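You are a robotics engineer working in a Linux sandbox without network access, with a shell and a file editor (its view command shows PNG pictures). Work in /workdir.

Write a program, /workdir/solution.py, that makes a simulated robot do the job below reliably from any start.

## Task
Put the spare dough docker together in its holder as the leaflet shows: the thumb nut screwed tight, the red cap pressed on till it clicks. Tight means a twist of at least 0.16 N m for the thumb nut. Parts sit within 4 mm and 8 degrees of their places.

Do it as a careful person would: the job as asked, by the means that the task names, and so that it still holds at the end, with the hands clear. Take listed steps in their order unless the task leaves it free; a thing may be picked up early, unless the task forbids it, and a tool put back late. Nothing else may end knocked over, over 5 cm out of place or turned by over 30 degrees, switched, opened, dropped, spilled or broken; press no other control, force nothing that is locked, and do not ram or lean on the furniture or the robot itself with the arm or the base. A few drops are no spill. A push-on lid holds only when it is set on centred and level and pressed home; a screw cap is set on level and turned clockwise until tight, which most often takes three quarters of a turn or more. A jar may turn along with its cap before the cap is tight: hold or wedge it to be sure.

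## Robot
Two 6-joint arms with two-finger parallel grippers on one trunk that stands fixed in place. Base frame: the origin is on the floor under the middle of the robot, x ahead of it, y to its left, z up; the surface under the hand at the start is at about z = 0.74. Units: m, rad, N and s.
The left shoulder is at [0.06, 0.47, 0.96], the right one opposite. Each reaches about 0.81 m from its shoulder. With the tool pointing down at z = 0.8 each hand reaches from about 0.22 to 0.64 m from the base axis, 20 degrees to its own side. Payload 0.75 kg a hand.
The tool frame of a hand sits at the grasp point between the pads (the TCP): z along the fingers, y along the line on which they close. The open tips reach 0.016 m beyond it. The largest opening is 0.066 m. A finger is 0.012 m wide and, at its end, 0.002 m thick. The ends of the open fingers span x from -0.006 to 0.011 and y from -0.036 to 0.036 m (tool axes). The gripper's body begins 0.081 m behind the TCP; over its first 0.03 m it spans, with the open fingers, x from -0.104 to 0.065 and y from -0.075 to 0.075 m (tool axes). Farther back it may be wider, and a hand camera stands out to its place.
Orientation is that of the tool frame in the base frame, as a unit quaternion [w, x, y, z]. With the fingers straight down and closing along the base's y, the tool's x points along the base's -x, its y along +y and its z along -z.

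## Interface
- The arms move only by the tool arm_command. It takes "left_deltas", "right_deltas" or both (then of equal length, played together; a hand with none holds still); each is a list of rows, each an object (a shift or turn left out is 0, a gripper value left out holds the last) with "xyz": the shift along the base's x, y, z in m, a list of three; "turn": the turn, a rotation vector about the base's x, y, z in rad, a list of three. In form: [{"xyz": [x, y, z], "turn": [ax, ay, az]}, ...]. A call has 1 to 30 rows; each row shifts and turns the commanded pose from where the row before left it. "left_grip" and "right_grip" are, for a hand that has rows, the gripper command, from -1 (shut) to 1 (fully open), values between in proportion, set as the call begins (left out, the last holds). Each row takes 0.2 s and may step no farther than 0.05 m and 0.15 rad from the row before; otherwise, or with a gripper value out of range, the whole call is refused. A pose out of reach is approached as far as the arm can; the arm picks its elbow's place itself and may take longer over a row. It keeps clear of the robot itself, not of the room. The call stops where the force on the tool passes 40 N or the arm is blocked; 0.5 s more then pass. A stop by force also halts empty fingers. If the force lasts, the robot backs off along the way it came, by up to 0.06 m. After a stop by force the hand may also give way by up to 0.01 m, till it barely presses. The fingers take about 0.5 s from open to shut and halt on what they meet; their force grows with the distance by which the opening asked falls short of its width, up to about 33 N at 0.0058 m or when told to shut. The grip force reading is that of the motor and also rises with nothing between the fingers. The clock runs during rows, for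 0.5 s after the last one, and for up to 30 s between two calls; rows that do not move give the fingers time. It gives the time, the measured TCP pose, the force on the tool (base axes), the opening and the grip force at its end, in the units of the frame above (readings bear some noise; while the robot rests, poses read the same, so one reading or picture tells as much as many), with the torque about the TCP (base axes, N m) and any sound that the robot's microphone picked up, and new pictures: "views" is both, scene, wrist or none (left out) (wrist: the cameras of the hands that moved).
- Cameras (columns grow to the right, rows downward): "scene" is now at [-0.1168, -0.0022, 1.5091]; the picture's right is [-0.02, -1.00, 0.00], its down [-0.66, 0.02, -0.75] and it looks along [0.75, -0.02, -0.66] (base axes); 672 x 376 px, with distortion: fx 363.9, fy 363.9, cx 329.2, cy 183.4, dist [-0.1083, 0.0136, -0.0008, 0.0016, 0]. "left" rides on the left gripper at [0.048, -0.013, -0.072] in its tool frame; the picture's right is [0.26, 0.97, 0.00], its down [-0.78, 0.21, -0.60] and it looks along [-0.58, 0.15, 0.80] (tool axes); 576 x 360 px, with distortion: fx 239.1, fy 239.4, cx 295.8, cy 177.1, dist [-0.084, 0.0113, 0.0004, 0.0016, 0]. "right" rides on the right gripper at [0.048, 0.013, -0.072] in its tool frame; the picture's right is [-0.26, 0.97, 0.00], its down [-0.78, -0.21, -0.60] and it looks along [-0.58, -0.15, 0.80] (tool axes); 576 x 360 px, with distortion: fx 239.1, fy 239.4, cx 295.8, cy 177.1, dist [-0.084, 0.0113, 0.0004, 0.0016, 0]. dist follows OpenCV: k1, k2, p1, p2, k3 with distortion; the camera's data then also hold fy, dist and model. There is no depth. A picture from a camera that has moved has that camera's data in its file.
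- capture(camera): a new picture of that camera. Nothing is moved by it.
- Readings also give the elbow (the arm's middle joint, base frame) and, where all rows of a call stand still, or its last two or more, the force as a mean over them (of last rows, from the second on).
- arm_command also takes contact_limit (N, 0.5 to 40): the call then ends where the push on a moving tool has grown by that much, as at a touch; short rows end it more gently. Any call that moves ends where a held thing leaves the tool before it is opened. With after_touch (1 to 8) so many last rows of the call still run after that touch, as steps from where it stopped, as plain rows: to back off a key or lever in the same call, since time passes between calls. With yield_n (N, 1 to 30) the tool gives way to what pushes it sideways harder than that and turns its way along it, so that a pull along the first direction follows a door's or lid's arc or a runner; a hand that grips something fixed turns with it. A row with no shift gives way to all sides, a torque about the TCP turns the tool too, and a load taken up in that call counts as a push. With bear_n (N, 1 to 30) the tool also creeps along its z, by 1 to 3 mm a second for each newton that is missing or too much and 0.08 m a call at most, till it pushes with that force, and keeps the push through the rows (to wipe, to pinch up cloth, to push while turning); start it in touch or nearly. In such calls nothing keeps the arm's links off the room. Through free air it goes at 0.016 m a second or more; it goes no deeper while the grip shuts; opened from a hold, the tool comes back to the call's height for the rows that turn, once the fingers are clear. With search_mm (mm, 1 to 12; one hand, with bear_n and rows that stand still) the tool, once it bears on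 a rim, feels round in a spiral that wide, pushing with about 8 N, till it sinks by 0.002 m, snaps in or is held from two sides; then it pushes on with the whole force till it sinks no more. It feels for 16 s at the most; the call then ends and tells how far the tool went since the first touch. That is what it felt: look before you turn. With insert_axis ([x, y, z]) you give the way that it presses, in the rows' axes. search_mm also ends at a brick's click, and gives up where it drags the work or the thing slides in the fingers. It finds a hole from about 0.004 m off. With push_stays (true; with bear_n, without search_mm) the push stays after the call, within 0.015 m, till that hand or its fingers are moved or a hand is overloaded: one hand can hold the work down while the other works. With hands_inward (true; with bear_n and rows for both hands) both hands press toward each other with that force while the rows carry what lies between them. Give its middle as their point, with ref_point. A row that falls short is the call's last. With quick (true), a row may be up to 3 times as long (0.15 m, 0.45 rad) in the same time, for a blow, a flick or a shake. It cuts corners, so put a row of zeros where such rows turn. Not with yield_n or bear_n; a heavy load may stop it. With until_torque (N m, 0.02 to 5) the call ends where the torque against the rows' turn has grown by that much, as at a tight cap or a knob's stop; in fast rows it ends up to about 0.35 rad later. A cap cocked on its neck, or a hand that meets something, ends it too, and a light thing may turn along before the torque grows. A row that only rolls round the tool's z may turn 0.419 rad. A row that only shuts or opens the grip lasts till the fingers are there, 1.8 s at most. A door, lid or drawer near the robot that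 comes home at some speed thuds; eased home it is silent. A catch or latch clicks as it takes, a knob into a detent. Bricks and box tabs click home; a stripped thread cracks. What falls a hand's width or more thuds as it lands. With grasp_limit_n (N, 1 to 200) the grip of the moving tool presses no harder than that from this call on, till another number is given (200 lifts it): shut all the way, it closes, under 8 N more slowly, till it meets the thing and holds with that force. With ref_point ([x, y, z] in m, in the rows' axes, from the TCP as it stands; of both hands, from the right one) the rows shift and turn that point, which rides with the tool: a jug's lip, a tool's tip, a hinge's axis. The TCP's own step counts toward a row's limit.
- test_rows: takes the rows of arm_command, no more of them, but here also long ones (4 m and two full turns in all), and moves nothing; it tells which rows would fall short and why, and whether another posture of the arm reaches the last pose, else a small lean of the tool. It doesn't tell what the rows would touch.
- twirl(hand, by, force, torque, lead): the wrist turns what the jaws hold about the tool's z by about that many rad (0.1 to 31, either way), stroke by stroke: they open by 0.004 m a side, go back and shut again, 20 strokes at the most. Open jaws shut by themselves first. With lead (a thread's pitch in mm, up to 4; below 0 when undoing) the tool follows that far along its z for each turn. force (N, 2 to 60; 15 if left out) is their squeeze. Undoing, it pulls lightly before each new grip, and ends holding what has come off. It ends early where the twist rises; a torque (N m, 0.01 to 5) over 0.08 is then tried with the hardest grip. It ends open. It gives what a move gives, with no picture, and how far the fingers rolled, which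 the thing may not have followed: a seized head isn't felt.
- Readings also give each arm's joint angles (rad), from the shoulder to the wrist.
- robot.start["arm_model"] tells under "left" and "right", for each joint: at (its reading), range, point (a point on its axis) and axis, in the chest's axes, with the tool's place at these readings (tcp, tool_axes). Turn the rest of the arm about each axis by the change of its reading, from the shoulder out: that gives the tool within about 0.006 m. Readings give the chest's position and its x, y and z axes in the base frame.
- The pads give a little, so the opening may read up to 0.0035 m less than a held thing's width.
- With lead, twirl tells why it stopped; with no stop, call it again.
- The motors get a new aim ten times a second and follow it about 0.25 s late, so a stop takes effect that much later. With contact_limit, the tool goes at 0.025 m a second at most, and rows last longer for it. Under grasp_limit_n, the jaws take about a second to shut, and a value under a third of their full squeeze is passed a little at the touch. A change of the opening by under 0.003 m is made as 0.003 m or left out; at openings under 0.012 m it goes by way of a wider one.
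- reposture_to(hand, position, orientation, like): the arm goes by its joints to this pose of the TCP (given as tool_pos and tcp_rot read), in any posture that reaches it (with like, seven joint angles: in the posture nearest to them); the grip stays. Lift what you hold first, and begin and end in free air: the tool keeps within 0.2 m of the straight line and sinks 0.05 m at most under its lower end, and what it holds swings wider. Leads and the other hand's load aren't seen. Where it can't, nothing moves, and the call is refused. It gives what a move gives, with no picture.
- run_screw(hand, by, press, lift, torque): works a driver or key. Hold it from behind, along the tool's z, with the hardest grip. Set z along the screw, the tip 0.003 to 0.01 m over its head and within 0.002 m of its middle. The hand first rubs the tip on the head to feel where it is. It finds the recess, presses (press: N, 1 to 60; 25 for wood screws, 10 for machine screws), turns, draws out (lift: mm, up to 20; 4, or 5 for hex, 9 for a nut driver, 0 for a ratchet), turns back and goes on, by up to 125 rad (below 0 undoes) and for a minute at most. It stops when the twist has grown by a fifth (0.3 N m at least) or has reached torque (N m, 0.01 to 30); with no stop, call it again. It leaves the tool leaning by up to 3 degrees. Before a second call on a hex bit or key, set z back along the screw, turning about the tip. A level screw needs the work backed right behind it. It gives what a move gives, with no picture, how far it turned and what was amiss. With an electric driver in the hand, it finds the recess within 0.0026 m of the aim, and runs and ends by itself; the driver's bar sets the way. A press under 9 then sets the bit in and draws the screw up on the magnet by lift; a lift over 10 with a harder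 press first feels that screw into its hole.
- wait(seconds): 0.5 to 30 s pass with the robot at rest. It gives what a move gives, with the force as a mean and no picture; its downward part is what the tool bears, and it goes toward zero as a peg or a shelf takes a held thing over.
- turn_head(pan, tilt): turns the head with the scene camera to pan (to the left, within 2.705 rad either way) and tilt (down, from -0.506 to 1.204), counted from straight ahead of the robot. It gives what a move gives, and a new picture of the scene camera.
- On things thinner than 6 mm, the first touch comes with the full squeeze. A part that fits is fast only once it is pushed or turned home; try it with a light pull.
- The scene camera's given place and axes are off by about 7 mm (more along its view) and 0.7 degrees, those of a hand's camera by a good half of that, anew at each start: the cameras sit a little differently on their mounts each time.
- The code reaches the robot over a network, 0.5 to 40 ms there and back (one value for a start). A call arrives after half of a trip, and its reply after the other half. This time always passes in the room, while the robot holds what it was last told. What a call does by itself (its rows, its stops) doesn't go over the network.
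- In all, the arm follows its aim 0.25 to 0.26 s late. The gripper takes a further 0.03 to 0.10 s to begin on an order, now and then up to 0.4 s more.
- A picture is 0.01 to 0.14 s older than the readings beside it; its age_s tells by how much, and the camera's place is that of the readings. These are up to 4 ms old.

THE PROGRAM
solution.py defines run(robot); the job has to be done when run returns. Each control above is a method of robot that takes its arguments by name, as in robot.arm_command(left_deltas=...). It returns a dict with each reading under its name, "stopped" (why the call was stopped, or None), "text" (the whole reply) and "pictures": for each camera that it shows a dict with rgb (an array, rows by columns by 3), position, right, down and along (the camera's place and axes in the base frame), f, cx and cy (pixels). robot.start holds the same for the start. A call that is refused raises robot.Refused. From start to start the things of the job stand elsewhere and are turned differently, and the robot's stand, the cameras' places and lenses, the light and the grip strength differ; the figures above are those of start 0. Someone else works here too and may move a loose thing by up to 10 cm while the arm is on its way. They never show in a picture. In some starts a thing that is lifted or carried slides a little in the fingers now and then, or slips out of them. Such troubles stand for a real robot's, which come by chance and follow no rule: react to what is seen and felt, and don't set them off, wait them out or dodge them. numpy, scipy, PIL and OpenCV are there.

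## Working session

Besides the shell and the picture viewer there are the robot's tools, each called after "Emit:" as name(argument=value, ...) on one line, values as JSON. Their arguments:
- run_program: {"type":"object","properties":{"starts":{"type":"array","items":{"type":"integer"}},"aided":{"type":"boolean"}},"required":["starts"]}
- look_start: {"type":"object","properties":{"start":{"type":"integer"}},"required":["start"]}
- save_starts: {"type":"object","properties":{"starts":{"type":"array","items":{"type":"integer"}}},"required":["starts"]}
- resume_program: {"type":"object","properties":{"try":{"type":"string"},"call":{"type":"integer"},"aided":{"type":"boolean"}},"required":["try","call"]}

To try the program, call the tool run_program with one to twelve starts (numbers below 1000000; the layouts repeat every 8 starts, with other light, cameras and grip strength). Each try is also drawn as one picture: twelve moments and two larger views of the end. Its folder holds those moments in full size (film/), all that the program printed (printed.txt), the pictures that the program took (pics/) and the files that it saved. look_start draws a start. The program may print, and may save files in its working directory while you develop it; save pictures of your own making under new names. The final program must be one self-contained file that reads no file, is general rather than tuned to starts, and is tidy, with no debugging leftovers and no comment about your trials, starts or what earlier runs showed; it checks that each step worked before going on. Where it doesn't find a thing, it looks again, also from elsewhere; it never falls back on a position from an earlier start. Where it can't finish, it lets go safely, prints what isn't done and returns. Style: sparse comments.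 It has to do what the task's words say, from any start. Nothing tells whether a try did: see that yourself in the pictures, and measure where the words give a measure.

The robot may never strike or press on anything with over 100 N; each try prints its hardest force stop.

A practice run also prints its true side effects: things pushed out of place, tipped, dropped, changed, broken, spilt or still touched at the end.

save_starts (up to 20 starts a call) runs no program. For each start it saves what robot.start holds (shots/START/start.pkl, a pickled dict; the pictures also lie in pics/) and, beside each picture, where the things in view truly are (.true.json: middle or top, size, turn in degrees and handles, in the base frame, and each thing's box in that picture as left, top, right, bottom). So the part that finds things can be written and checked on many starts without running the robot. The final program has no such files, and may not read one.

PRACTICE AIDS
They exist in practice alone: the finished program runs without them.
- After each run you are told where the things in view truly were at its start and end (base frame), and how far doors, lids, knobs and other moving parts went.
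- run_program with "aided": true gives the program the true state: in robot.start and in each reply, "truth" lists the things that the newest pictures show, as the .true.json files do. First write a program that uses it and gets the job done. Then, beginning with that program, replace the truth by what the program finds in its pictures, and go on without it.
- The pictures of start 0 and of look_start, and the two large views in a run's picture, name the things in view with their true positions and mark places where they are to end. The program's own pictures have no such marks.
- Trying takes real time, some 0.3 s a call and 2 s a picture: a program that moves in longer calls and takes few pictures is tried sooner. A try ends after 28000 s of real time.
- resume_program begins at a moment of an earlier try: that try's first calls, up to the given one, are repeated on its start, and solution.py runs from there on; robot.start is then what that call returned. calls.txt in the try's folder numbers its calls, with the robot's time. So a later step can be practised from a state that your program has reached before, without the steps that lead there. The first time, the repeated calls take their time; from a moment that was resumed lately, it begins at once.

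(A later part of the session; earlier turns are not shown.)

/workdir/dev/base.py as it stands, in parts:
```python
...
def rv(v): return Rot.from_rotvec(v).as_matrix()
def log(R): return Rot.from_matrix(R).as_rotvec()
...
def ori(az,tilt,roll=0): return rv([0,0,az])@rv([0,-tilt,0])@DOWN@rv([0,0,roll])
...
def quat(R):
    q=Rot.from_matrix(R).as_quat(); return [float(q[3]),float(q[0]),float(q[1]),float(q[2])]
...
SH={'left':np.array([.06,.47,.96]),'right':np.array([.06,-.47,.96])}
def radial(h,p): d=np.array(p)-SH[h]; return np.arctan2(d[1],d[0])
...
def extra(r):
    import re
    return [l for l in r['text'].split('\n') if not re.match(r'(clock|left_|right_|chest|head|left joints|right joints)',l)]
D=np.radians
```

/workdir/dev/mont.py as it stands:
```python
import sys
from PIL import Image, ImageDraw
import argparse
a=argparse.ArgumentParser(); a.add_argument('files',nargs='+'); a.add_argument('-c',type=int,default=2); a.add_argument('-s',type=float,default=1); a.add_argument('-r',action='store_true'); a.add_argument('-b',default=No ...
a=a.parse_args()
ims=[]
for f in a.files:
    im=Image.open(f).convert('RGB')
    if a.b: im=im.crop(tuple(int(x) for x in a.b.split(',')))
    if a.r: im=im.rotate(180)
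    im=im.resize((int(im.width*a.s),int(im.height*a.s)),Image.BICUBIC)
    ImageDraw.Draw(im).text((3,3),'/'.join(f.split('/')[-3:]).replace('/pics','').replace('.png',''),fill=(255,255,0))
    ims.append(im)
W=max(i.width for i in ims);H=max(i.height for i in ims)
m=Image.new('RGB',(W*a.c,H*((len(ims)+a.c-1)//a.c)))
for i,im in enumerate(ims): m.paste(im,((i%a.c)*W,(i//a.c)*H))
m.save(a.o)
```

View /tmp/m.png

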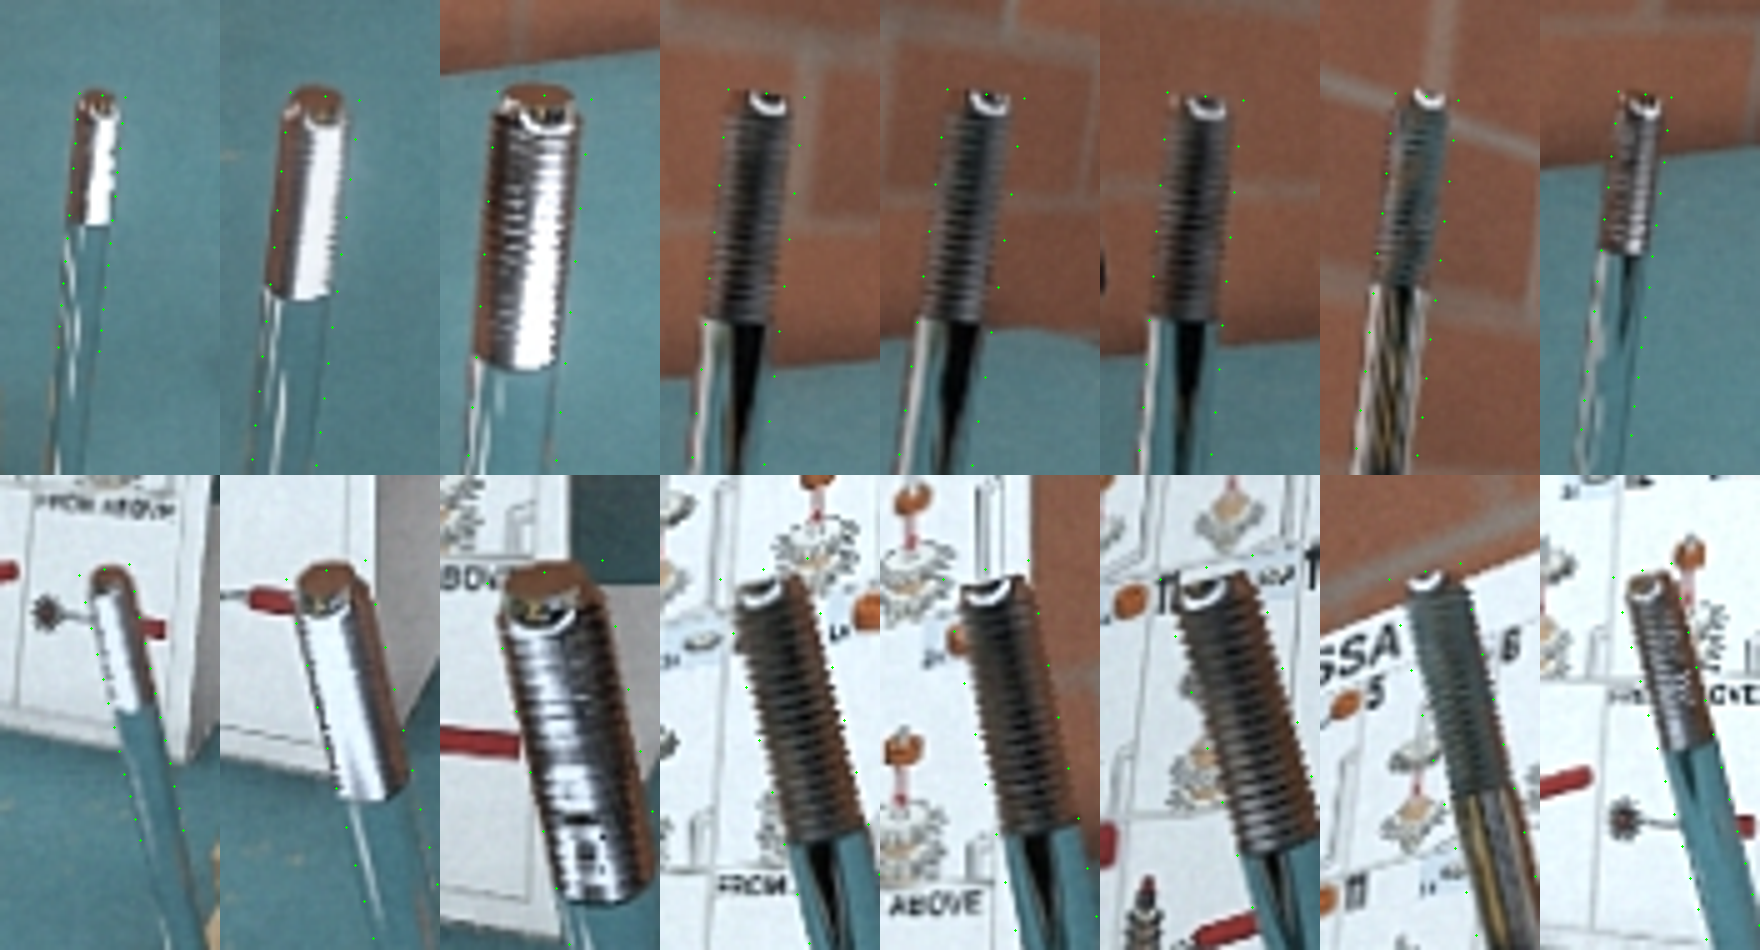

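```bash
cd /workdir; cat > dev/arm1.py <<'EOF'
IDX=[0,1,3,4,5,6]
CAL={'left':np.r_[D([1.07,.09,-.26,-3.04,-.13,-1.21]),D([-0.17,-0.14,0.02]),np.array([7.3,-2.7,-5.9])/1e3],'right':np.r_[D([.37,-.25,.24,-.21,-1.13,4.4]),D([0.31,-0.04,0.02]),np.array([-4.4,2.6,11.])/1e3]}
CORNER=np.array([.010,0,.016])
UP=np.array([0,0,1.])
class Arm:
    def __init__(s,bot,h):
        s.bot=bot; s.h=h; st=bot.robot.start
        s.sg=np.array([-1 if h=='left' else 1,1,1,-1 if h=='left' else 1,1,-1 if h=='left' else 1])
        m=st['arm_model'][h]; chest=np.array(st['chest position'])
        s.at=np.array(m['at'])[IDX]; s.rng=np.array(m['range'])[IDX]
        s.pt=np.array(m['point'])[IDX]+chest; s.ax=np.array(m['axis'])[IDX]; s.ax/=np.linalg.norm(s.ax,axis=1,keepdims=True)
        s.p0=np.array(m['tcp'])+chest; s.R0=Rot.from_matrix(np.array(m['tool_axes']).T).as_matrix()
        s.off=CAL[h][:6]
        s.cp,s.cR=pose(st,h); s.qc=s.q
        s.reset()
    def reset(s): s.lag=np.array([[4,26,14,0,5,0],[-4,0,-3,0,-3,0]])*1e-3   # rows: moving -, moving +
    def fk(s,q,jac=False):
        R=np.eye(3); t=np.zeros(3); A=[];P=[]
        for a,p,d in zip(s.ax,s.pt,np.asarray(q)-s.at):
            A.append(R@a); P.append(R@p+t)
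            Rj=rv(a*d); t=t+R@(p-Rj@p); R=R@Rj
        p=R@s.p0+t; Rt=R@s.R0
        if not jac: return p,Rt
        A=np.array(A);P=np.array(P)
        return p,Rt,np.vstack([np.cross(A,p-P).T,A.T])
    def ik(s,p,R,q):
        q=np.array(q,float)
        for i in range(100):
            a,B,J=s.fk(q,True)
            e=np.r_[p-a,0.2*log(R@B.T)]; J=J*np.array([1,1,1,.2,.2,.2])[:,None]
            if np.linalg.norm(e)<1e-5: break
            dq=J.T@np.linalg.solve(J@J.T+1e-5*np.eye(6),e)
            q=np.clip(q+dq/max(1,np.abs(dq).max()/0.3),s.rng[:,0],s.rng[:,1])
        return q,np.linalg.norm(e)
    def aim(s,P,tilt,at=CORNER,yaw=0):
        az=radial(s.h,P); R=ori(az+yaw,tilt)
        q,e=s.ik(P-R@at,R,[az*s.sg[0],.5,1.4,0,.3,0])
        assert e<1e-3,(P,e)
        return q-s.off
    @property
    def pose(s): return pose(s.bot.r,s.h)
    def true(s,at=CORNER):
        p,R=s.fk(s.q+s.off); return p+R@at
    @property
    def q(s):
        q=np.array(s.bot.r[s.h+'_joint angles'])[IDX]
        p,R=s.pose; a,B,J=s.fk(q,True)
        W=np.array([1/1e-4]*3+[1/8e-4]*3)
        A=np.vstack([J*W[:,None],np.eye(6)/3e-4]); b=np.r_[np.r_[p-a,log(R@B.T)]*W,np.zeros(6)]
        return q+np.linalg.lstsq(A,b,rcond=None)[0]
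    def send(s,qs,pad=1,step=.025,**k):
        rws=[]
        for q in qs:
            p,R=s.fk(q); n=int(np.ceil(max(np.linalg.norm(p-s.cp)/step,np.abs(q-s.qc).max()/.08,1e-9)))
            for f in np.arange(1,n+1)/n:
                p,R=s.fk(s.qc+(q-s.qc)*f)
                rws.append({'xyz':(p-s.cp).tolist(),'turn':log(R@s.cR.T).tolist()}); s.cp,s.cR=p,R
            s.qc=q
        if 'grip' in k: k[s.h+'_grip']=k.pop('grip')
        rws+=[{}]*pad
        for i in range(0,len(rws),30): r=s.bot.call('arm_command',**{s.h+'_deltas':rws[i:i+30]},**k)
        return r
    def posture(s,q):
        p,R=s.fk(q)
        r=s.bot.call('reposture_to',hand=s.h,position=list(map(float,p)),orientation=quat(R),like=[float(x) for x in np.insert(q,2,0)])
        s.cp,s.cR,s.qc=p,R,q
        return r
    def seek(s,qt,n=1,tol=3e-4,**k):
        boost=np.zeros(6)
        for i in range(n):
            q=s.q; d=qt-q; err=s.fk(q)[0]-s.fk(qt)[0]
            if i and np.linalg.norm(err*[1,1,.5])<tol: break
            act=np.abs(d)>np.array([2,3,4,0,10,0])*1e-4; side=(d>0).astype(int); j=np.arange(6)
            qc=np.where(act,qt-s.lag[side,j]+boost*np.sign(d),q-s.lag.mean(0))
            s.send([qc],**k)
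            q2=s.q; moved=(q2-q)*np.sign(d); e=q2-qc
            for j in (0,1,2,4):
                if not act[j]: continue
                s.lag[side[j],j]=e[j]
                boost[j]=0 if moved[j]>min(5e-4,abs(d[j])/3) else boost[j]+1e-3
            if s.bot.verbose: print('   seek',i,'dq',(d*1e3).round(1),'res',((q2-qt)*1e3).round(1),'e',(e*1e3).round(0)[[0,1,2,4]],((s.fk(q2)[0]-s.fk(qt)[0])*1e3).round(1))
    def grip(s,w,**k): return s.send([],pad=3,grip=float(np.clip(w/.033-1,-1,1)),**k)
    def show(s,msg=''):
        r=s.bot.r; h=s.h
        print(f"{msg} #{len(s.bot.LOG)-1} true {(s.true()*1e3).round(1)} e {((s.q-s.qc)*1e3).round(0)} F={r[h+'_contact_force']} T={r[h+'_ft_torque']} w={r[h+'_grip_width']} gf={r[h+'_grip_force']}")
class Bot:
    def __init__(s,robot):
        s.robot=robot; s.r=robot.start; s.LOG=[('start',{},s.r)]; s.verbose=True
        s.arm={h:Arm(s,h) for h in ('left','right')}
    def call(s,name,**k):
        r=getattr(s.robot,name)(**k)
        if name=='capture': r={**s.r,**r}
        s.r=r; s.LOG.append((name,k,r))
        ex=[l for l in extra(r) if not l.startswith('pictures')]
        if ex and name!='capture' or r['stopped']: print('   !',len(s.LOG)-1,name,ex,r['stopped'])
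        return r
    def look(s,h): return s.call('capture',camera=h)['pictures'][h]
    def save(s): pickle.dump(s.LOG,open('log.pkl','wb'))
    def truth(s,name,near):
        T=[t for t in s.r['truth'] if t['name']==name]
        if T: return min(T,key=lambda t:np.linalg.norm(np.array(t['centre'][:2])-near[:2]))
def run(robot):
    b=Bot(robot)
    try: work(b)
    finally: b.save()
EOF
cat dev/base.py dev/arm1.py > solution.py; cat >> solution.py <<'EOF'
T45=D(45)
def park(a):
    a.posture(a.aim(np.array([.42,.40*(1 if a.h=='left' else -1),.99]),T45))
def pick(b,a,name,xy,w):
    P=np.r_[xy,.74]
    a.send([a.aim(np.r_[xy,.99],T45)])
    a.reset(); a.seek(a.aim(P+.05*UP,T45),grip=float(w/.033-1)); b.look(a.h)
    t=b.truth(name,P); print(t); P[:2]=t['centre'][:2]
    a.seek(a.aim(P+.02*UP,T45),n=2)
    a.seek(a.aim(P+.008*UP,T45),n=1)
    a.seek(a.aim(P+.001*UP,T45),n=4,tol=6e-4); a.show('down'); b.look(a.h)
    a.grip(0); a.show('shut'); b.look(a.h); t=b.truth(name,P); print(t)
    G=a.true(); R=a.fk(a.q+a.off)[1]; c=np.array(t['centre']) if t else P+.005*UP
    at=CORNER+R.T@(c-G); print('in hand',at*1e3)
    a.send([a.aim(P+.06*UP,T45),a.aim(np.r_[xy,.99],T45)]); a.show('up')
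    return at
def place(b,a,name,at,h,zend,w):
    tip=np.array([.535,-.07,.924])
    a.send([a.aim(tip+.06*UP,T45,at)]); a.reset()
    a.seek(a.aim(tip+(.03+h/2)*UP,T45,at),n=2)
    a.seek(a.aim(tip+(.012+h/2)*UP,T45,at),n=3); b.look(a.h); print(b.truth(name,tip), a.true(at))
    a.seek(a.aim(tip+(.003+h/2)*UP,T45,at),n=4); b.look(a.h); print(b.truth(name,tip), a.true(at))
    for dz in (0,-.003,-.006,-.01,-.015,-.025):
        a.send([a.aim(tip+(dz+h/2)*UP,T45,at)-np.array([0,a.lag[1,1],a.lag[1,2],0,a.lag[0,4],0])+np.eye(6)[0]*(a.qc[0]-a.aim(tip,T45,at)[0])]); a.show(f'dz {dz} part {((a.true(at)-tip)*1e3).round(1)}')
    b.look(a.h); print(b.truth(name,tip), b.truth('docker frame',tip))
    if a.true(at)[2]<tip[2]-.01:
        for z in np.arange(.88,zend,-.02):
            a.seek(a.aim(np.r_[tip[:2],z],T45,at),step=.008); a.show(f'z {z:.3f} part {((a.true(at)-tip)*1e3).round(1)}')
        b.look(a.h); print(b.truth(name,tip), b.truth('docker frame',tip))
        a.grip(w); b.look(a.h); print(b.truth(name,tip), b.truth('docker frame',tip))
    else: raise SystemExit
    P=a.true(); u=np.r_[P[:2]-SH[a.h][:2],0]; u/=np.linalg.norm(u)
    a.send([a.aim(P-.04*u+.03*UP,T45),a.aim(np.r_[(P-.05*u)[:2],.99],T45)])
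    a.send([a.aim(np.array([.42,.40*(1 if a.h=='left' else -1),.99]),T45)])
def work(b):
    L,R=b.arm['left'],b.arm['right']
    park(L);park(R)
    at=pick(b,R,'brass bush',[.607,-.228],.04); place(b,R,'brass bush',at,.009,.83,.03)
    at=pick(b,L,'spiked wheel',[.6,.237],.066); place(b,L,'spiked wheel',at,.01,.83,.066)
    b.look('scene')
EOF
```

```text
(no output)
```

Emit:
run_program(starts=[8], aided=true)

```text
start 8: the program ran to its end; ended at 81 s after 73 calls; force stops 0; side effects: furador frame is still touched; furador wheel is still touched; picture: runs/006_start8/film.png
truly, at the start (base frame, m): brass bush middle [0.665, -0.129, 0.744], turned -69.0 degrees; spiked wheel middle [0.421, 0.05, 0.745], turned -72.0 degrees; wheel spacer middle [0.48, -0.126, 0.744], turned -65.0 degrees; spiked wheel middle [0.421, 0.158, 0.745], turned -59.0 degrees; wheel spacer middle [0.548, -0.141, 0.744], turned -106.0 degrees; spiked wheel middle [0.475, 0.254, 0.745], turned -92.0 degrees; wheel spacer middle [0.518, -0.361, 0.744], turned -82.0 degrees; spiked wheel middle [0.525, 0.021, 0.745], turned -48.0 degrees; wheel spacer middle [0.535, -0.207, 0.744], turned -79.0 degrees; spiked wheel middle [0.563, 0.134, 0.745], turned -75.0 degrees; wheel spacer middle [0.59, -0.275, 0.744], turned -83.0 degrees; spiked wheel middle [0.6, 0.237, 0.745], turned -36.0 degrees; brass bush middle [0.607, -0.228, 0.744], turned -76.0 degrees; thumb nut middle [0.356, -0.3, 0.746], turned -129.0 degrees; axle cap middle [0.547, -0.299, 0.748], turned -114.0 degrees; docker frame middle [0.626, -0.07, 0.838], turned -90.0 degrees
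truly, at the end (base frame, m): brass bush middle [0.665, -0.129, 0.744], turned -69.0 degrees; spiked wheel middle [0.421, 0.05, 0.745], turned -72.0 degrees; wheel spacer middle [0.48, -0.126, 0.744], turned -65.0 degrees; spiked wheel middle [0.421, 0.158, 0.745], turned -59.0 degrees; wheel spacer middle [0.548, -0.141, 0.744], turned -106.0 degrees; spiked wheel middle [0.475, 0.254, 0.745], turned -92.0 degrees; wheel spacer middle [0.518, -0.361, 0.744], turned -82.0 degrees; spiked wheel middle [0.525, 0.021, 0.745], turned -48.0 degrees; wheel spacer middle [0.535, -0.207, 0.744], turned -79.0 degrees; spiked wheel middle [0.563, 0.134, 0.745], turned -75.0 degrees; wheel spacer middle [0.59, -0.275, 0.744], turned -83.0 degrees; spiked wheel middle [0.537, -0.063, 0.936], turned -48.0 degrees; thumb nut middle [0.356, -0.3, 0.746], turned -129.0 degrees; axle cap middle [0.547, -0.299, 0.748], turned -114.0 degrees; docker frame middle [0.625, -0.07, 0.838], turned -89.0 degrees; dough docker leaflet middle [0.8, 0.22, 0.873], turned -93.0 degrees
q [  2.2  -0.3  13.7   0.9 -12.9   0.6] res [ -2.1   0.   23.2   3.1 -20.3  -0.7] e [-6. 25. -1.  4.] [ 0.5  1.3 -7.3]
   seek 2 dq [  2.1  -0.  -23.2  -3.1  20.3   0.7] res [ 2.2 -0.1 -2.   3.2  5.7 -4.6] e [-5. 25. 12.  3.] [-1.9 -1.   0.2]
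{'name': 'spiked wheel', 'centre': [0.534, -0.073, 0.941], 'size': [0.056, 0.056, 0.01], 'yaw': -58.0, 'tilt': 11, 'foot_top_z': [0.929, 0.952]} [ 0.5331 -0.071   0.9412]
   seek 0 dq [ -2.2   1.7  29.   -3.4 -34.2   4.9] res [  3.    0.3   8.5   3.6 -14.7  -6.7] e [  5.   0.   7. -10.] [-1.4 -2.2 -1.8]
   seek 1 dq [-3.  -0.3 -8.5 -3.6 14.7  6.7] res [-4.6  0.2 -9.   1.5  4.9 -4.8] e [ 1. 25.  3.  8.] [2.7 1.5 3.1]
   seek 2 dq [ 4.6 -0.2  9.  -1.5 -4.9  4.8] res [  3.   -0.4 -10.8  -0.5  23.2   0.2] e [-2. 24. -4. 13.] [-2.7 -0.2  1.8]
   seek 3 dq [ -3.    0.4  10.8   0.5 -23.2  -0.2] res [ 3.5  6.2 -5.2 -0.6 -2.3  3.9] e [  5.   6. -10.  12.] [-1.1 -2.3 -1.8]
{'name': 'spiked wheel', 'centre': [0.534, -0.074, 0.93], 'size': [0.056, 0.056, 0.01], 'yaw': -59.0, 'tilt': 14, 'foot_top_z': [0.917, 0.943]} [ 0.5338 -0.0724  0.9302]
   ! 67 arm_command ['stopped in row 2 (left hand): the held thing left the tool; the commanded pose is now the measured one'] stopped in row 2 (left hand): the held thing left the tool; the commanded pose is now the measured one
dz 0 part [ 5.2  5.9 -1.8] #67 true [536.5 -65.8 917.2] e [-9. 12. -3. -5.  8.  7.] F=[2.2, -1.8, 0.5] T=[-0.01, 0.1, -0.06] w=0.0166 gf=26.3
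dz -0.003 part [ 6.   5.7 -1.8] #68 true [537.3 -66.  917.2] e [-9. 11. -8. -5. 10.  7.] F=[2.9, -2.3, 2.3] T=[0.02, 0.1, -0.01] w=0.0166 gf=25.7
dz -0.006 part [ 6.3  5.4 -2.3] #69 true [537.5 -66.3 916.7] e [ -9.   9. -10.  -5.  10.  13.] F=[0.1, 0.5, 5.8] T=[0.0, 0.16, -0.02] w=0.0166 gf=25.5
dz -0.01 part [ 6.7  5.2 -3.1] #70 true [537.9 -66.5 915.9] e [-10.   5. -11.  -5.  10.  11.] F=[1.2, -0.7, 6.8] T=[0.03, 0.13, 0.01] w=0.0168 gf=26.3
dz -0.015 part [ 6.8  4.9 -3.5] #71 true [538.1 -66.9 915.5] e [-10.  -1. -11.  -3.  10.  10.] F=[0.7, -0.1, 9.0] T=[0.03, 0.18, 0.01] w=0.0168 gf=26.2
dz -0.025 part [ 8.1  3.9 -4.9] #72 true [539.4 -68.  914. ] e [-10.  -9. -19.  -3.  11.   5.] F=[-2.1, 2.5, 11.8] T=[0.09, 0.11, -0.06] w=0.0168 gf=26.0
{'name': 'spiked wheel', 'centre': [0.537, -0.063, 0.936], 'size': [0.056, 0.056, 0.01], 'yaw': -48.0, 'tilt': 90, 'foot_top_z': [0.897, 0.975]} {'name': 'docker frame', 'centre': [0.625, -0.07, 0.838], 'size': [0.024, 0.199, 0.172], 'yaw': -89.0, 'tilt': 1, 'foot_top_z': [0.752, 0.924]}
```

```bash
cd /workdir/runs/006_start8; head -n -14 printed.txt | cut -c1-200 | sed "s/'size.*'yaw/yaw/; s/'foot_top_z.*\]}//"; cd /workdir;  python3 dev/mont.py -r -c 4 -s 1.5 -b 140,30,440,250 $(ls runs/006_start8/pics/*_{right,left}.png | grep -v 000_ | sort)
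```

```text
   seek 0 dq [   1.5  316.3  182.5   -4.8 -520.4    3. ] res [  3.3   4.2   2.7 -66.3   7.2  63.2] e [-1.  4. -0. 12.] [-2.9  0.1 -4.4]
{'name': 'brass bush', 'centre': [0.607, -0.228, 0.744], yaw': -76.0, 'tilt': 0, 
   seek 0 dq [ -3.3  66.  -11.   74.8 -69.  -71.7] res [ -0.3   2.3  -6.1 -80.1   3.1  83.4] e [ 4.  7.  8. 15.] [1.2 0.6 0.3]
   seek 1 dq [  0.3  -2.3   6.1  80.1  -3.1 -83.4] res [ -1.7   2.3  -0.9 -61.   -7.8  63.5] e [-2. 28. -1.  7.] [ 1.2 -0.2  0.1]
   seek 0 dq [  1.7  27.   -5.2  60.2 -15.3 -62.8] res [  2.   -5.9   7.   51.9  -5.7 -47.1] e [-0.  1. 15.  2.] [-0.9  0.4  1.9]
   seek 0 dq [ -2.   23.3 -11.3 -52.2  -7.4  47.5] res [  1.9  -2.8   4.   41.3   0.2 -42.4] e [ 6. -2. 19.  2.] [-1.1  0.3  0.3]
   seek 1 dq [ -1.9   2.8  -4.  -41.3  -0.2  42.4] res [ 1.1  1.  -3.3  3.3  0.1  0.6] e [ 8. -1. 16. -1.] [0.7 0.9 0.5]
   seek 2 dq [-1.1 -1.   3.3 -3.3 -0.1 -0.6] res [  0.1  -1.5   0.9  36.    0.6 -30.8] e [ 8. 27. -0. -0.] [ 0.  -0.3  0.5]
down #11 true [ 607.1 -228.4  741.5] e [  8.  27.  -0.  36.  -0. -31.] F=[4.9, 2.8, -1.7] T=[-0.01, 0.04, 0.02] w=0.04 gf=0.1
shut #13 true [ 606.1 -228.1  741.4] e [  9.  25.   0.  32.   5. -31.] F=[1.4, 2.3, -0.4] T=[0.08, -0.11, -0.05] w=0.0147 gf=26.2
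{'name': 'brass bush', 'centre': [0.608, -0.229, 0.745], yaw': -77.0, 'tilt': 0, 
in hand [ 6.5058 -1.6191 14.4267]
up #15 true [ 605.7 -229.8  963.3] e [-3. 37. 10.  4.  0. -3.] F=[-0.4, -0.2, -2.1] T=[0.07, -0.12, -0.04] w=0.0147 gf=26.0
   seek 0 dq [  0.2  12.1  46.2   0.9 -83.2  -4.7] res [-0.   8.3 -2.9 -4.7  6.9  4.8] e [ 0.  8. -6. 12.] [ 0.1 -0.5 -4.8]
   seek 1 dq [ 0.  -8.3  2.9  4.7 -6.9 -4.8] res [-0.5  8.7  0.7 -9.8  1.3  8.7] e [-1. 35. -5. 13.] [ 0.6 -1.2 -5.8]
   seek 0 dq [  0.5  11.1  29.7   9.2 -51.4  -8. ] res [  3.2  -4.8   8.6  -6.3 -10.    6. ] e [-1.  3.  3.  3.] [-1.4  0.7  0.7]
   seek 1 dq [-3.2  4.8 -8.6  6.3 10.  -6. ] res [ 1.7  0.6  3.8 -4.3 -1.   8. ] e [ 6.  4. 18. -4.] [-1.  -0.  -1.9]
   seek 2 dq [-1.7 -0.6 -3.8  4.3  1.  -8. ] res [ 0.7  0.9 -3.  -4.6  6.2  9.8] e [ 6. 36. 15.  2.] [-0.1 -0.1 -0.1]
{'name': 'brass bush', 'centre': [0.534, -0.069, 0.94], yaw': -61.0, 'tilt': 0,  [ 0.5348 -0.0701  0.9403]
   seek 0 dq [ -0.7   9.9  16.7   4.3 -30.7  -9.4] res [-2.2  4.2  0.4  0.9 -4.3 -1.5] e [ 4.  8.  4. -1.] [ 1.1 -0.7 -2.2]
   seek 1 dq [ 2.2 -4.2 -0.4 -0.9  4.3  1.5] res [-0.3  5.4 -8.7 -3.8  6.8  5.7] e [-1. 41.  6.  9.] [ 1.2  0.3 -0.6]
   seek 2 dq [ 0.3 -5.4  8.7  3.8 -6.8 -5.7] res [ 1.  -3.2 -6.4 -5.9  6.9  9.7] e [-0. 39. -3.  6.] [0.4 0.5 3.7]
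   seek 3 dq [-1.   3.2  6.4  5.9 -6.9 -9.7] res [-0.3 -4.4  2.8  3.1  0.8  2.6] e [4. 4. 0. 8.] [-0.6 -0.4  1.4]
{'name': 'brass bush', 'centre': [0.534, -0.069, 0.933], yaw': -61.0, 'tilt': 0,  [ 0.5344 -0.0704  0.9329]
dz 0 part [-0.1 -0.4  3.5] #28 true [532.8 -70.  923.9] e [ 3.  4.  3.  5.  4. -2.] F=[0.2, 0.2, 1.1] T=[-0.1, 0.07, 0.02] w=0.0147 gf=26.3
dz -0.003 part [ 0.4 -0.3  1.8] #29 true [533.3 -69.9 922.2] e [ 2.  4. -0.  7.  8. -3.] F=[-0.4, 0.7, 1.5] T=[-0.1, 0.08, 0.02] w=0.0147 gf=26.0
dz -0.006 part [ 0.6 -0.4 -1.9] #30 true [533.5 -70.  918.5] e [ 2.  5. -1.  6.  9. -5.] F=[-0.5, -0.1, 1.4] T=[-0.1, 0.06, 0.05] w=0.0147 gf=25.9
dz -0.01 part [ 0.5 -0.5 -6.5] #31 true [533.5 -70.1 913.9] e [ 2.  5.  2.  9.  3. -5.] F=[1.6, -0.4, 2.0] T=[-0.1, 0.04, -0.01] w=0.0147 gf=25.8
dz -0.015 part [  0.6  -0.7 -10.6] #32 true [533.5 -70.3 909.8] e [ 2.  4.  2.  9.  5. -7.] F=[0.2, 0.7, 1.9] T=[-0.13, 0.07, 0.01] w=0.0147 gf=25.8
dz -0.025 part [  1.4   0.1 -20.2] #33 true [534.3 -69.5 900.2] e [  2.   7.  -6.  11.  10. -10.] F=[-0.8, -0.5, 3.1] T=[-0.12, 0.13, -0.02] w=0.0147 gf=26.3
{'name': 'brass bush', 'centre': [0.536, -0.068, 0.904], yaw': -61.0, 'tilt': 0,  {'name': 'docker frame', 'centre': [0.626, -0.07, 0.838],
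   seek 0 dq [  2.6  33.5  29.1 -12.9 -61.8  11.5] res [ -0.6   4.8 -10.3  -8.    9.8  11.5] e [ -1.   9. -10.  17.] [ 1.5  0.1 -0.2]
z 0.880 part [  1.4   0.1 -44.2] #35 true [534.3 -69.5 876.2] e [ -1.   9. -10.  -8.  17.  11.] F=[0.6, -0.5, 1.4] T=[-0.07, 0.14, -0.05] w=0.0147 gf=26.2
   seek 0 dq [  0.6  29.3  25.1   6.  -58.7  -9.4] res [-1.7 -6.3  5.1 -3.9  2.8  5.6] e [-2.  2. -5. 20.] [-0.3 -1.8  1.5]
z 0.860 part [ -0.3  -1.9 -62.5] #36 true [532.7 -71.5 857.9] e [-2.  2. -5. -4. 20.  6.] F=[1.2, 0.7, 1.6] T=[-0.08, 0.09, 0.01] w=0.0147 gf=25.7
   seek 0 dq [  1.7  43.    5.3   1.  -49.9  -2.6] res [ -1.5   2.1   6.7  17.9 -13.2 -21.5] e [-4.  5.  2.  7.] [-0.2 -0.4 -2.1]
z 0.840 part [ -0.1  -0.4 -86. ] #37 true [532.8 -70.1 834.4] e [ -4.   5.   2.  18.   7. -21.] F=[0.8, -0.2, 2.3] T=[-0.07, 0.1, -0.01] w=0.0147 gf=25.5
{'name': 'brass bush', 'centre': [0.534, -0.069, 0.838], yaw': -61.0, 'tilt': 3,  {'name': 'docker frame', 'centre': [0.625, -0.07, 0.838],
{'name': 'brass bush', 'centre': [0.534, -0.069, 0.78], yaw': -61.0, 'tilt': 0,  {'name': 'docker frame', 'centre': [0.625, -0.07, 0.838], 
   seek 0 dq [   6.2  323.6  178.5  -35.8 -525.3   38.1] res [ 4.8  6.3 -3.9 -2.3  6.   0.8] e [ 1.  6. -7. 11.] [-1.5 -2.4 -3.1]
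{'name': 'spiked wheel', 'centre': [0.6, 0.237, 0.745], yaw': -36.0, 'tilt': 0, 
   seek 0 dq [ -4.8  65.3  -4.3  25.  -69.3 -23.5] res [ -2.8  -2.   -6.6  15.1   3.3 -18.4] e [ 1.  4.  7. 14.] [2.8 0.8 3. ]
   seek 1 dq [  2.8   2.    6.6 -15.1  -3.3  18.4] res [ -3.2   0.7   6.  -30.9  -8.8  30.6] e [-2.  5. -1.  5.] [-0.4  1.8 -1.2]
   seek 0 dq [  3.2  29.1 -12.   30.5 -14.9 -30.1] res [ -1.8   1.   -0.6 -12.7  11.1  15.9] e [-4.  6.  7. 17.] [-1.1  1.3 -1.9]
   seek 0 dq [  1.8  16.7  -3.7  12.5 -24.5 -15.8] res [ -0.2   2.1  -1.2 -26.4  -2.6  22.8] e [-4.  8.  6. 14.] [ 0.2 -0.5 -0.5]
   seek 1 dq [  0.2  -2.1   1.2  26.4   2.6 -22.8] res [ 0.4  2.2 -1.2 -5.3  0.4  9. ] e [-1. 28. -2. -3.] [-0.2 -0.3 -0.9]
down #50 true [599.8 236.7 740. ] e [-1. 28. -2. -5. -3.  9.] F=[1.2, -0.4, -0.8] T=[-0.11, -0.08, 0.04] w=0.066 gf=0.1
shut #52 true [600.3 234.8 744. ] e [  1.  21.  -2. -17.   0.  19.] F=[0.8, 0.3, -0.2] T=[-0.01, -0.15, -0.03] w=0.0437 gf=25.9
{'name': 'spiked wheel', 'centre': [0.603, 0.238, 0.749], yaw': -33.0, 'tilt': 12, 
in hand [ 5.5906  3.9549 13.341 ]
up #54 true [599.5 238.2 964.6] e [  1.  40.   3. -11.   6.  11.] F=[0.8, 0.4, -2.5] T=[0.02, -0.11, 0.0] w=0.0437 gf=26.1
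   seek 0 dq [   2.1  -54.   156.2   -4.6 -126.6    0.1] res [-1.4 25.1 -7.1  4.9  2.5 -2.1] e [ -5.  51. -10.   8.] [  0.6  -0.4 -15.1]
   seek 1 dq [  1.4 -25.1   7.1  -4.9  -2.5   2.1] res [ 1.7 -1.7 -0.6 -4.1  4.5  1.1] e [ -4.  49. -11.  12.] [-0.9  0.   0.9]
   seek 0 dq [ -1.7  -0.8  65.5   3.6 -66.8  -0.4] res [ -2.2   0.3 -13.7  -0.9  12.9  -0.6] e [  2.  50. -24.  25.] [1.3 0.9 4.1]
   seek 1 dq [  2.2  -0.3  13.7   0.9 -12.9   0.6] res [ -2.1   0.   23.2   3.1 -20.3  -0.7] e [-6. 25. -1.  4.] [ 0.5  1.3 -7.3]
   seek 2 dq [  2.1  -0.  -23.2  -3.1  20.3   0.7] res [ 2.2 -0.1 -2.   3.2  5.7 -4.6] e [-5. 25. 12.  3.] [-1.9 -1.   0.2]
```

View /tmp/m.png

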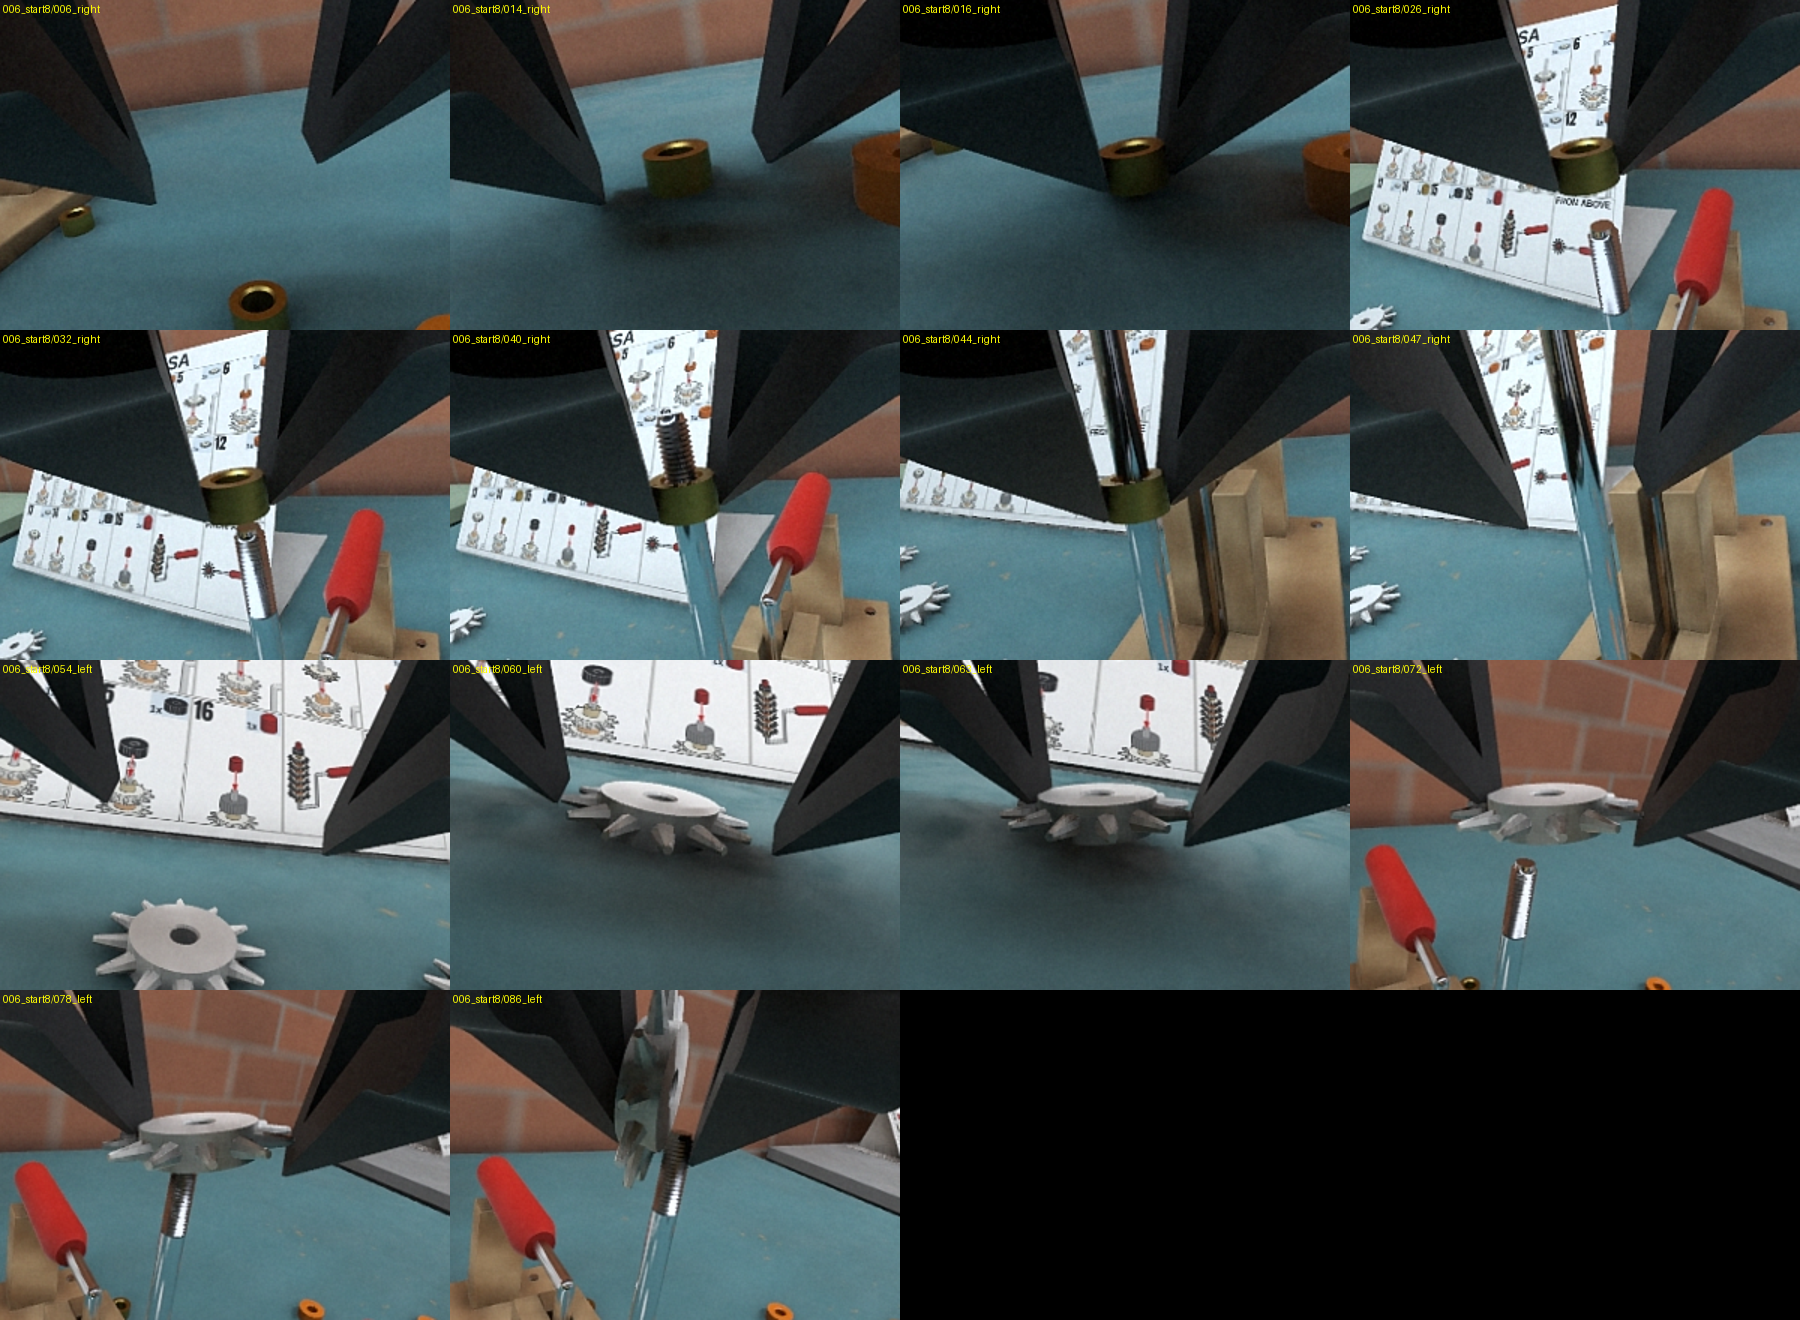

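```bash
cd /workdir
cat dev/base.py dev/arm1.py > solution.py; cat >> solution.py <<'EOF'
T45=D(45)
def work(b):
    L,R=b.arm['left'],b.arm['right']
    a=L
    R.posture(R.aim(np.array([.42,-.40,.99]),T45))
    q0=a.aim(np.array([.535,-.07,.98]),T45)
    a.posture(q0); out=[]
    for j,st,n in ((0,2,6),(1,6,9),(2,5,8),(4,4,7)):
        q=q0.copy()
        for s in [1]*(n//2+1)+[-1]*(n+2)+[1]*(n//2+2):
            q=q.copy(); q[j]+=s*st*1e-3
            a.send([q],pad=0); print(j,((q-q0)*1e3).round(0)[j],((a.q-q0)*1e3).round(1),round((a.q-q)[j]*1e3,1))
    for i in range(3):
        a.send([],pad=5); print(((a.q-q0)*1e3).round(1))
EOF
```

```text
(no output)
```

Emit:
run_program(starts=[8])

```text
start 8: the program ran to its end; ended at 68 s after 83 calls; force stops 0; side effects: none; picture: runs/007_start8/film.png
truly, at the start (base frame, m): brass bush middle [0.665, -0.129, 0.744], turned -69.0 degrees; spiked wheel middle [0.421, 0.05, 0.745], turned -72.0 degrees; wheel spacer middle [0.48, -0.126, 0.744], turned -65.0 degrees; spiked wheel middle [0.421, 0.158, 0.745], turned -59.0 degrees; wheel spacer middle [0.548, -0.141, 0.744], turned -106.0 degrees; spiked wheel middle [0.475, 0.254, 0.745], turned -92.0 degrees; wheel spacer middle [0.518, -0.361, 0.744], turned -82.0 degrees; spiked wheel middle [0.525, 0.021, 0.745], turned -48.0 degrees; wheel spacer middle [0.535, -0.207, 0.744], turned -79.0 degrees; spiked wheel middle [0.563, 0.134, 0.745], turned -75.0 degrees; wheel spacer middle [0.59, -0.275, 0.744], turned -83.0 degrees; spiked wheel middle [0.6, 0.237, 0.745], turned -36.0 degrees; brass bush middle [0.607, -0.228, 0.744], turned -76.0 degrees; thumb nut middle [0.356, -0.3, 0.746], turned -129.0 degrees; axle cap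 middle [0.547, -0.299, 0.748], turned -114.0 degrees; docker frame middle [0.626, -0.07, 0.838], turned -90.0 degrees
truly, at the end (base frame, m): brass bush middle [0.665, -0.129, 0.744], turned -69.0 degrees; spiked wheel middle [0.421, 0.05, 0.745], turned -72.0 degrees; wheel spacer middle [0.48, -0.126, 0.744], turned -65.0 degrees; spiked wheel middle [0.421, 0.158, 0.745], turned -59.0 degrees; wheel spacer middle [0.548, -0.141, 0.744], turned -106.0 degrees; spiked wheel middle [0.475, 0.254, 0.745], turned -92.0 degrees; wheel spacer middle [0.518, -0.361, 0.744], turned -82.0 degrees; spiked wheel middle [0.525, 0.021, 0.745], turned -48.0 degrees; wheel spacer middle [0.535, -0.207, 0.744], turned -79.0 degrees; spiked wheel middle [0.563, 0.134, 0.745], turned -75.0 degrees; wheel spacer middle [0.59, -0.275, 0.744], turned -83.0 degrees; spiked wheel middle [0.6, 0.237, 0.745], turned -36.0 degrees; brass bush middle [0.607, -0.228, 0.744], turned -76.0 degrees; thumb nut middle [0.356, -0.3, 0.746], turned -129.0 degrees; axle cap middle [0.547, -0.299, 0.748], turned -114.0 degrees; docker frame middle [0.626, -0.07, 0.838], turned -90.0 degrees
6
1 0.0 [ 1.3 40.6  1.2  1.   8.3  2.5] 40.6
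1 -6.0 [ 0.6 39.3 -4.9  3.3 10.4 -1.6] 45.3
1 -12.0 [ 0.2 37.1 -8.   5.2 13.4 -4.6] 49.1
1 -18.0 [-0.  22.7 10.7 -0.9 -0.8  2.3] 40.7
1 -24.0 [ -0.1  22.1 -18.2   1.   20.8   0.2] 46.1
1 -30.0 [ -0.1  21.6 -12.9   1.1  17.1  -1.6] 51.6
1 -36.0 [-0.2  7.2  4.1  1.3  3.4 -3.4] 43.2
1 -30.0 [-0.1  4.3 13.2  1.2  1.5 -3.6] 34.3
1 -24.0 [ -0.8   3.2 -17.6   4.8  22.2  -4.7] 27.2
1 -18.0 [-1.   4.2  6.3  5.2  1.7 -4.8] 22.2
1 -12.0 [-0.9  3.6  8.8  1.5  3.4 -4.8] 15.6
1 -6.0 [-0.8  8.7  3.8  1.4  6.4 -4.7] 14.7
1 0.0 [ -1.4   9.4  23.6   3.1 -10.   -4.9] 9.4
2 5.0 [-0.9 17.7 11.   3.4  1.6 -4.7] 6.0
2 10.0 [-1.1 17.4 17.8  3.3  3.6 -4.6] 7.8
2 15.0 [-1.  17.9 18.   3.3  1.5 -4.8] 3.0
2 20.0 [-1.2 17.8 22.9  3.2  3.4 -4.8] 2.9
2 25.0 [-1.3 17.5 26.8  3.2  6.5 -4.9] 1.8
2 20.0 [-1.1 21.5  8.4  3.4 13.6 -4.7] -11.6
2 15.0 [-1.2 24.2 -1.3  3.2 20.6 -4.7] -16.3
2 10.0 [-1.1 24.7 -1.1  3.4 15.5 -6.5] -11.1
2 5.0 [-1.4 24.8  0.9 -1.9 10.4  3.2] -4.1
2 0.0 [ -1.2  26.8 -23.6  -1.8  26.5   3.4] -23.6
2 -5.0 [ -1.3  27.6 -20.4  -2.   20.2   3.2] -15.4
2 -10.0 [ -1.3  28.8 -11.5  -1.6   6.5   3.5] -1.5
2 -15.0 [ -1.3  28.7 -28.6  -1.7  19.5   3.5] -13.6
2 -20.0 [-1.1 28.5 -9.7 -0.7  3.5  3.4] 10.3
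2 -25.0 [ -0.2  28.3 -28.7  -3.7  12.7   5.4] -3.7
2 -20.0 [ 0.7 28.6 -2.6 -5.5 -3.3  5.6] 17.4
2 -15.0 [ 0.6 28.4  2.4  5.2 -0.2 -4.8] 17.4
2 -10.0 [ 0.8 28.3  6.1  5.4 -5.6 -6.6] 16.1
2 -5.0 [  0.5  27.1 -21.5  -0.8  19.4   3.3] -16.5
2 0.0 [ 0.7 28.3 -0.8 -1.6  5.6  3.6] -0.8
2 5.0 [ 0.7 27.7  0.8 -1.6  5.3  3.6] -4.2
4 4.0 [ 0.8 27.7  0.9 -1.6  5.6  3.4] 1.6
4 8.0 [ 0.8 27.1  8.8 -1.9  8.9  5.3] 0.9
4 12.0 [ 0.5 28.2 23.2 -1.6  3.6  3.4] -8.4
4 16.0 [ 0.5 27.2 25.7 -3.6  3.6  3.5] -12.4
4 12.0 [ 0.6 26.7 14.5 -3.8 10.7  5.2] -1.3
4 8.0 [ 0.7 26.9  1.5 -5.7 17.5  5.5] 9.5
4 4.0 [  0.9  25.9 -13.1  -5.6  22.5   7.2] 18.5
4 0.0 [ 2.  26.3  1.1 -5.7  8.4  7.5] 8.4
4 -4.0 [ 2.1 26.9 -4.4 -5.8  6.6  7.4] 10.6
4 -8.0 [  2.2  26.6 -18.6  -5.8  10.6   7.5] 18.6
4 -12.0 [  2.   26.2 -15.   -5.7   8.3   7.5] 20.3
4 -16.0 [ 2.1 26.5  1.  -5.6 -3.8  7.5] 12.2
4 -20.0 [  2.   26.8  11.5  -5.9 -17.4   7.4] 2.6
4 -16.0 [  1.8  26.7  23.5   3.  -24.4  -4.6] -8.4
4 -12.0 [  0.6  27.   21.7   5.4 -22.2  -6.5] -10.2
4 -8.0 [  0.4  29.8 -27.1  -1.6  15.5   3.6] 23.5
4 -4.0 [  0.4  31.4 -17.4  -1.7  10.2   3.5] 14.2
4 0.0 [ 0.5 31.   7.2 -1.7 -2.   3.4] -2.0
[ 0.5 30.1  7.8 -1.7 -1.9  3.4]
[ 0.5 29.9  7.8 -1.7 -1.8  3.4]
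[ 0.6 29.8  7.8 -1.7 -1.7  3.4]
```

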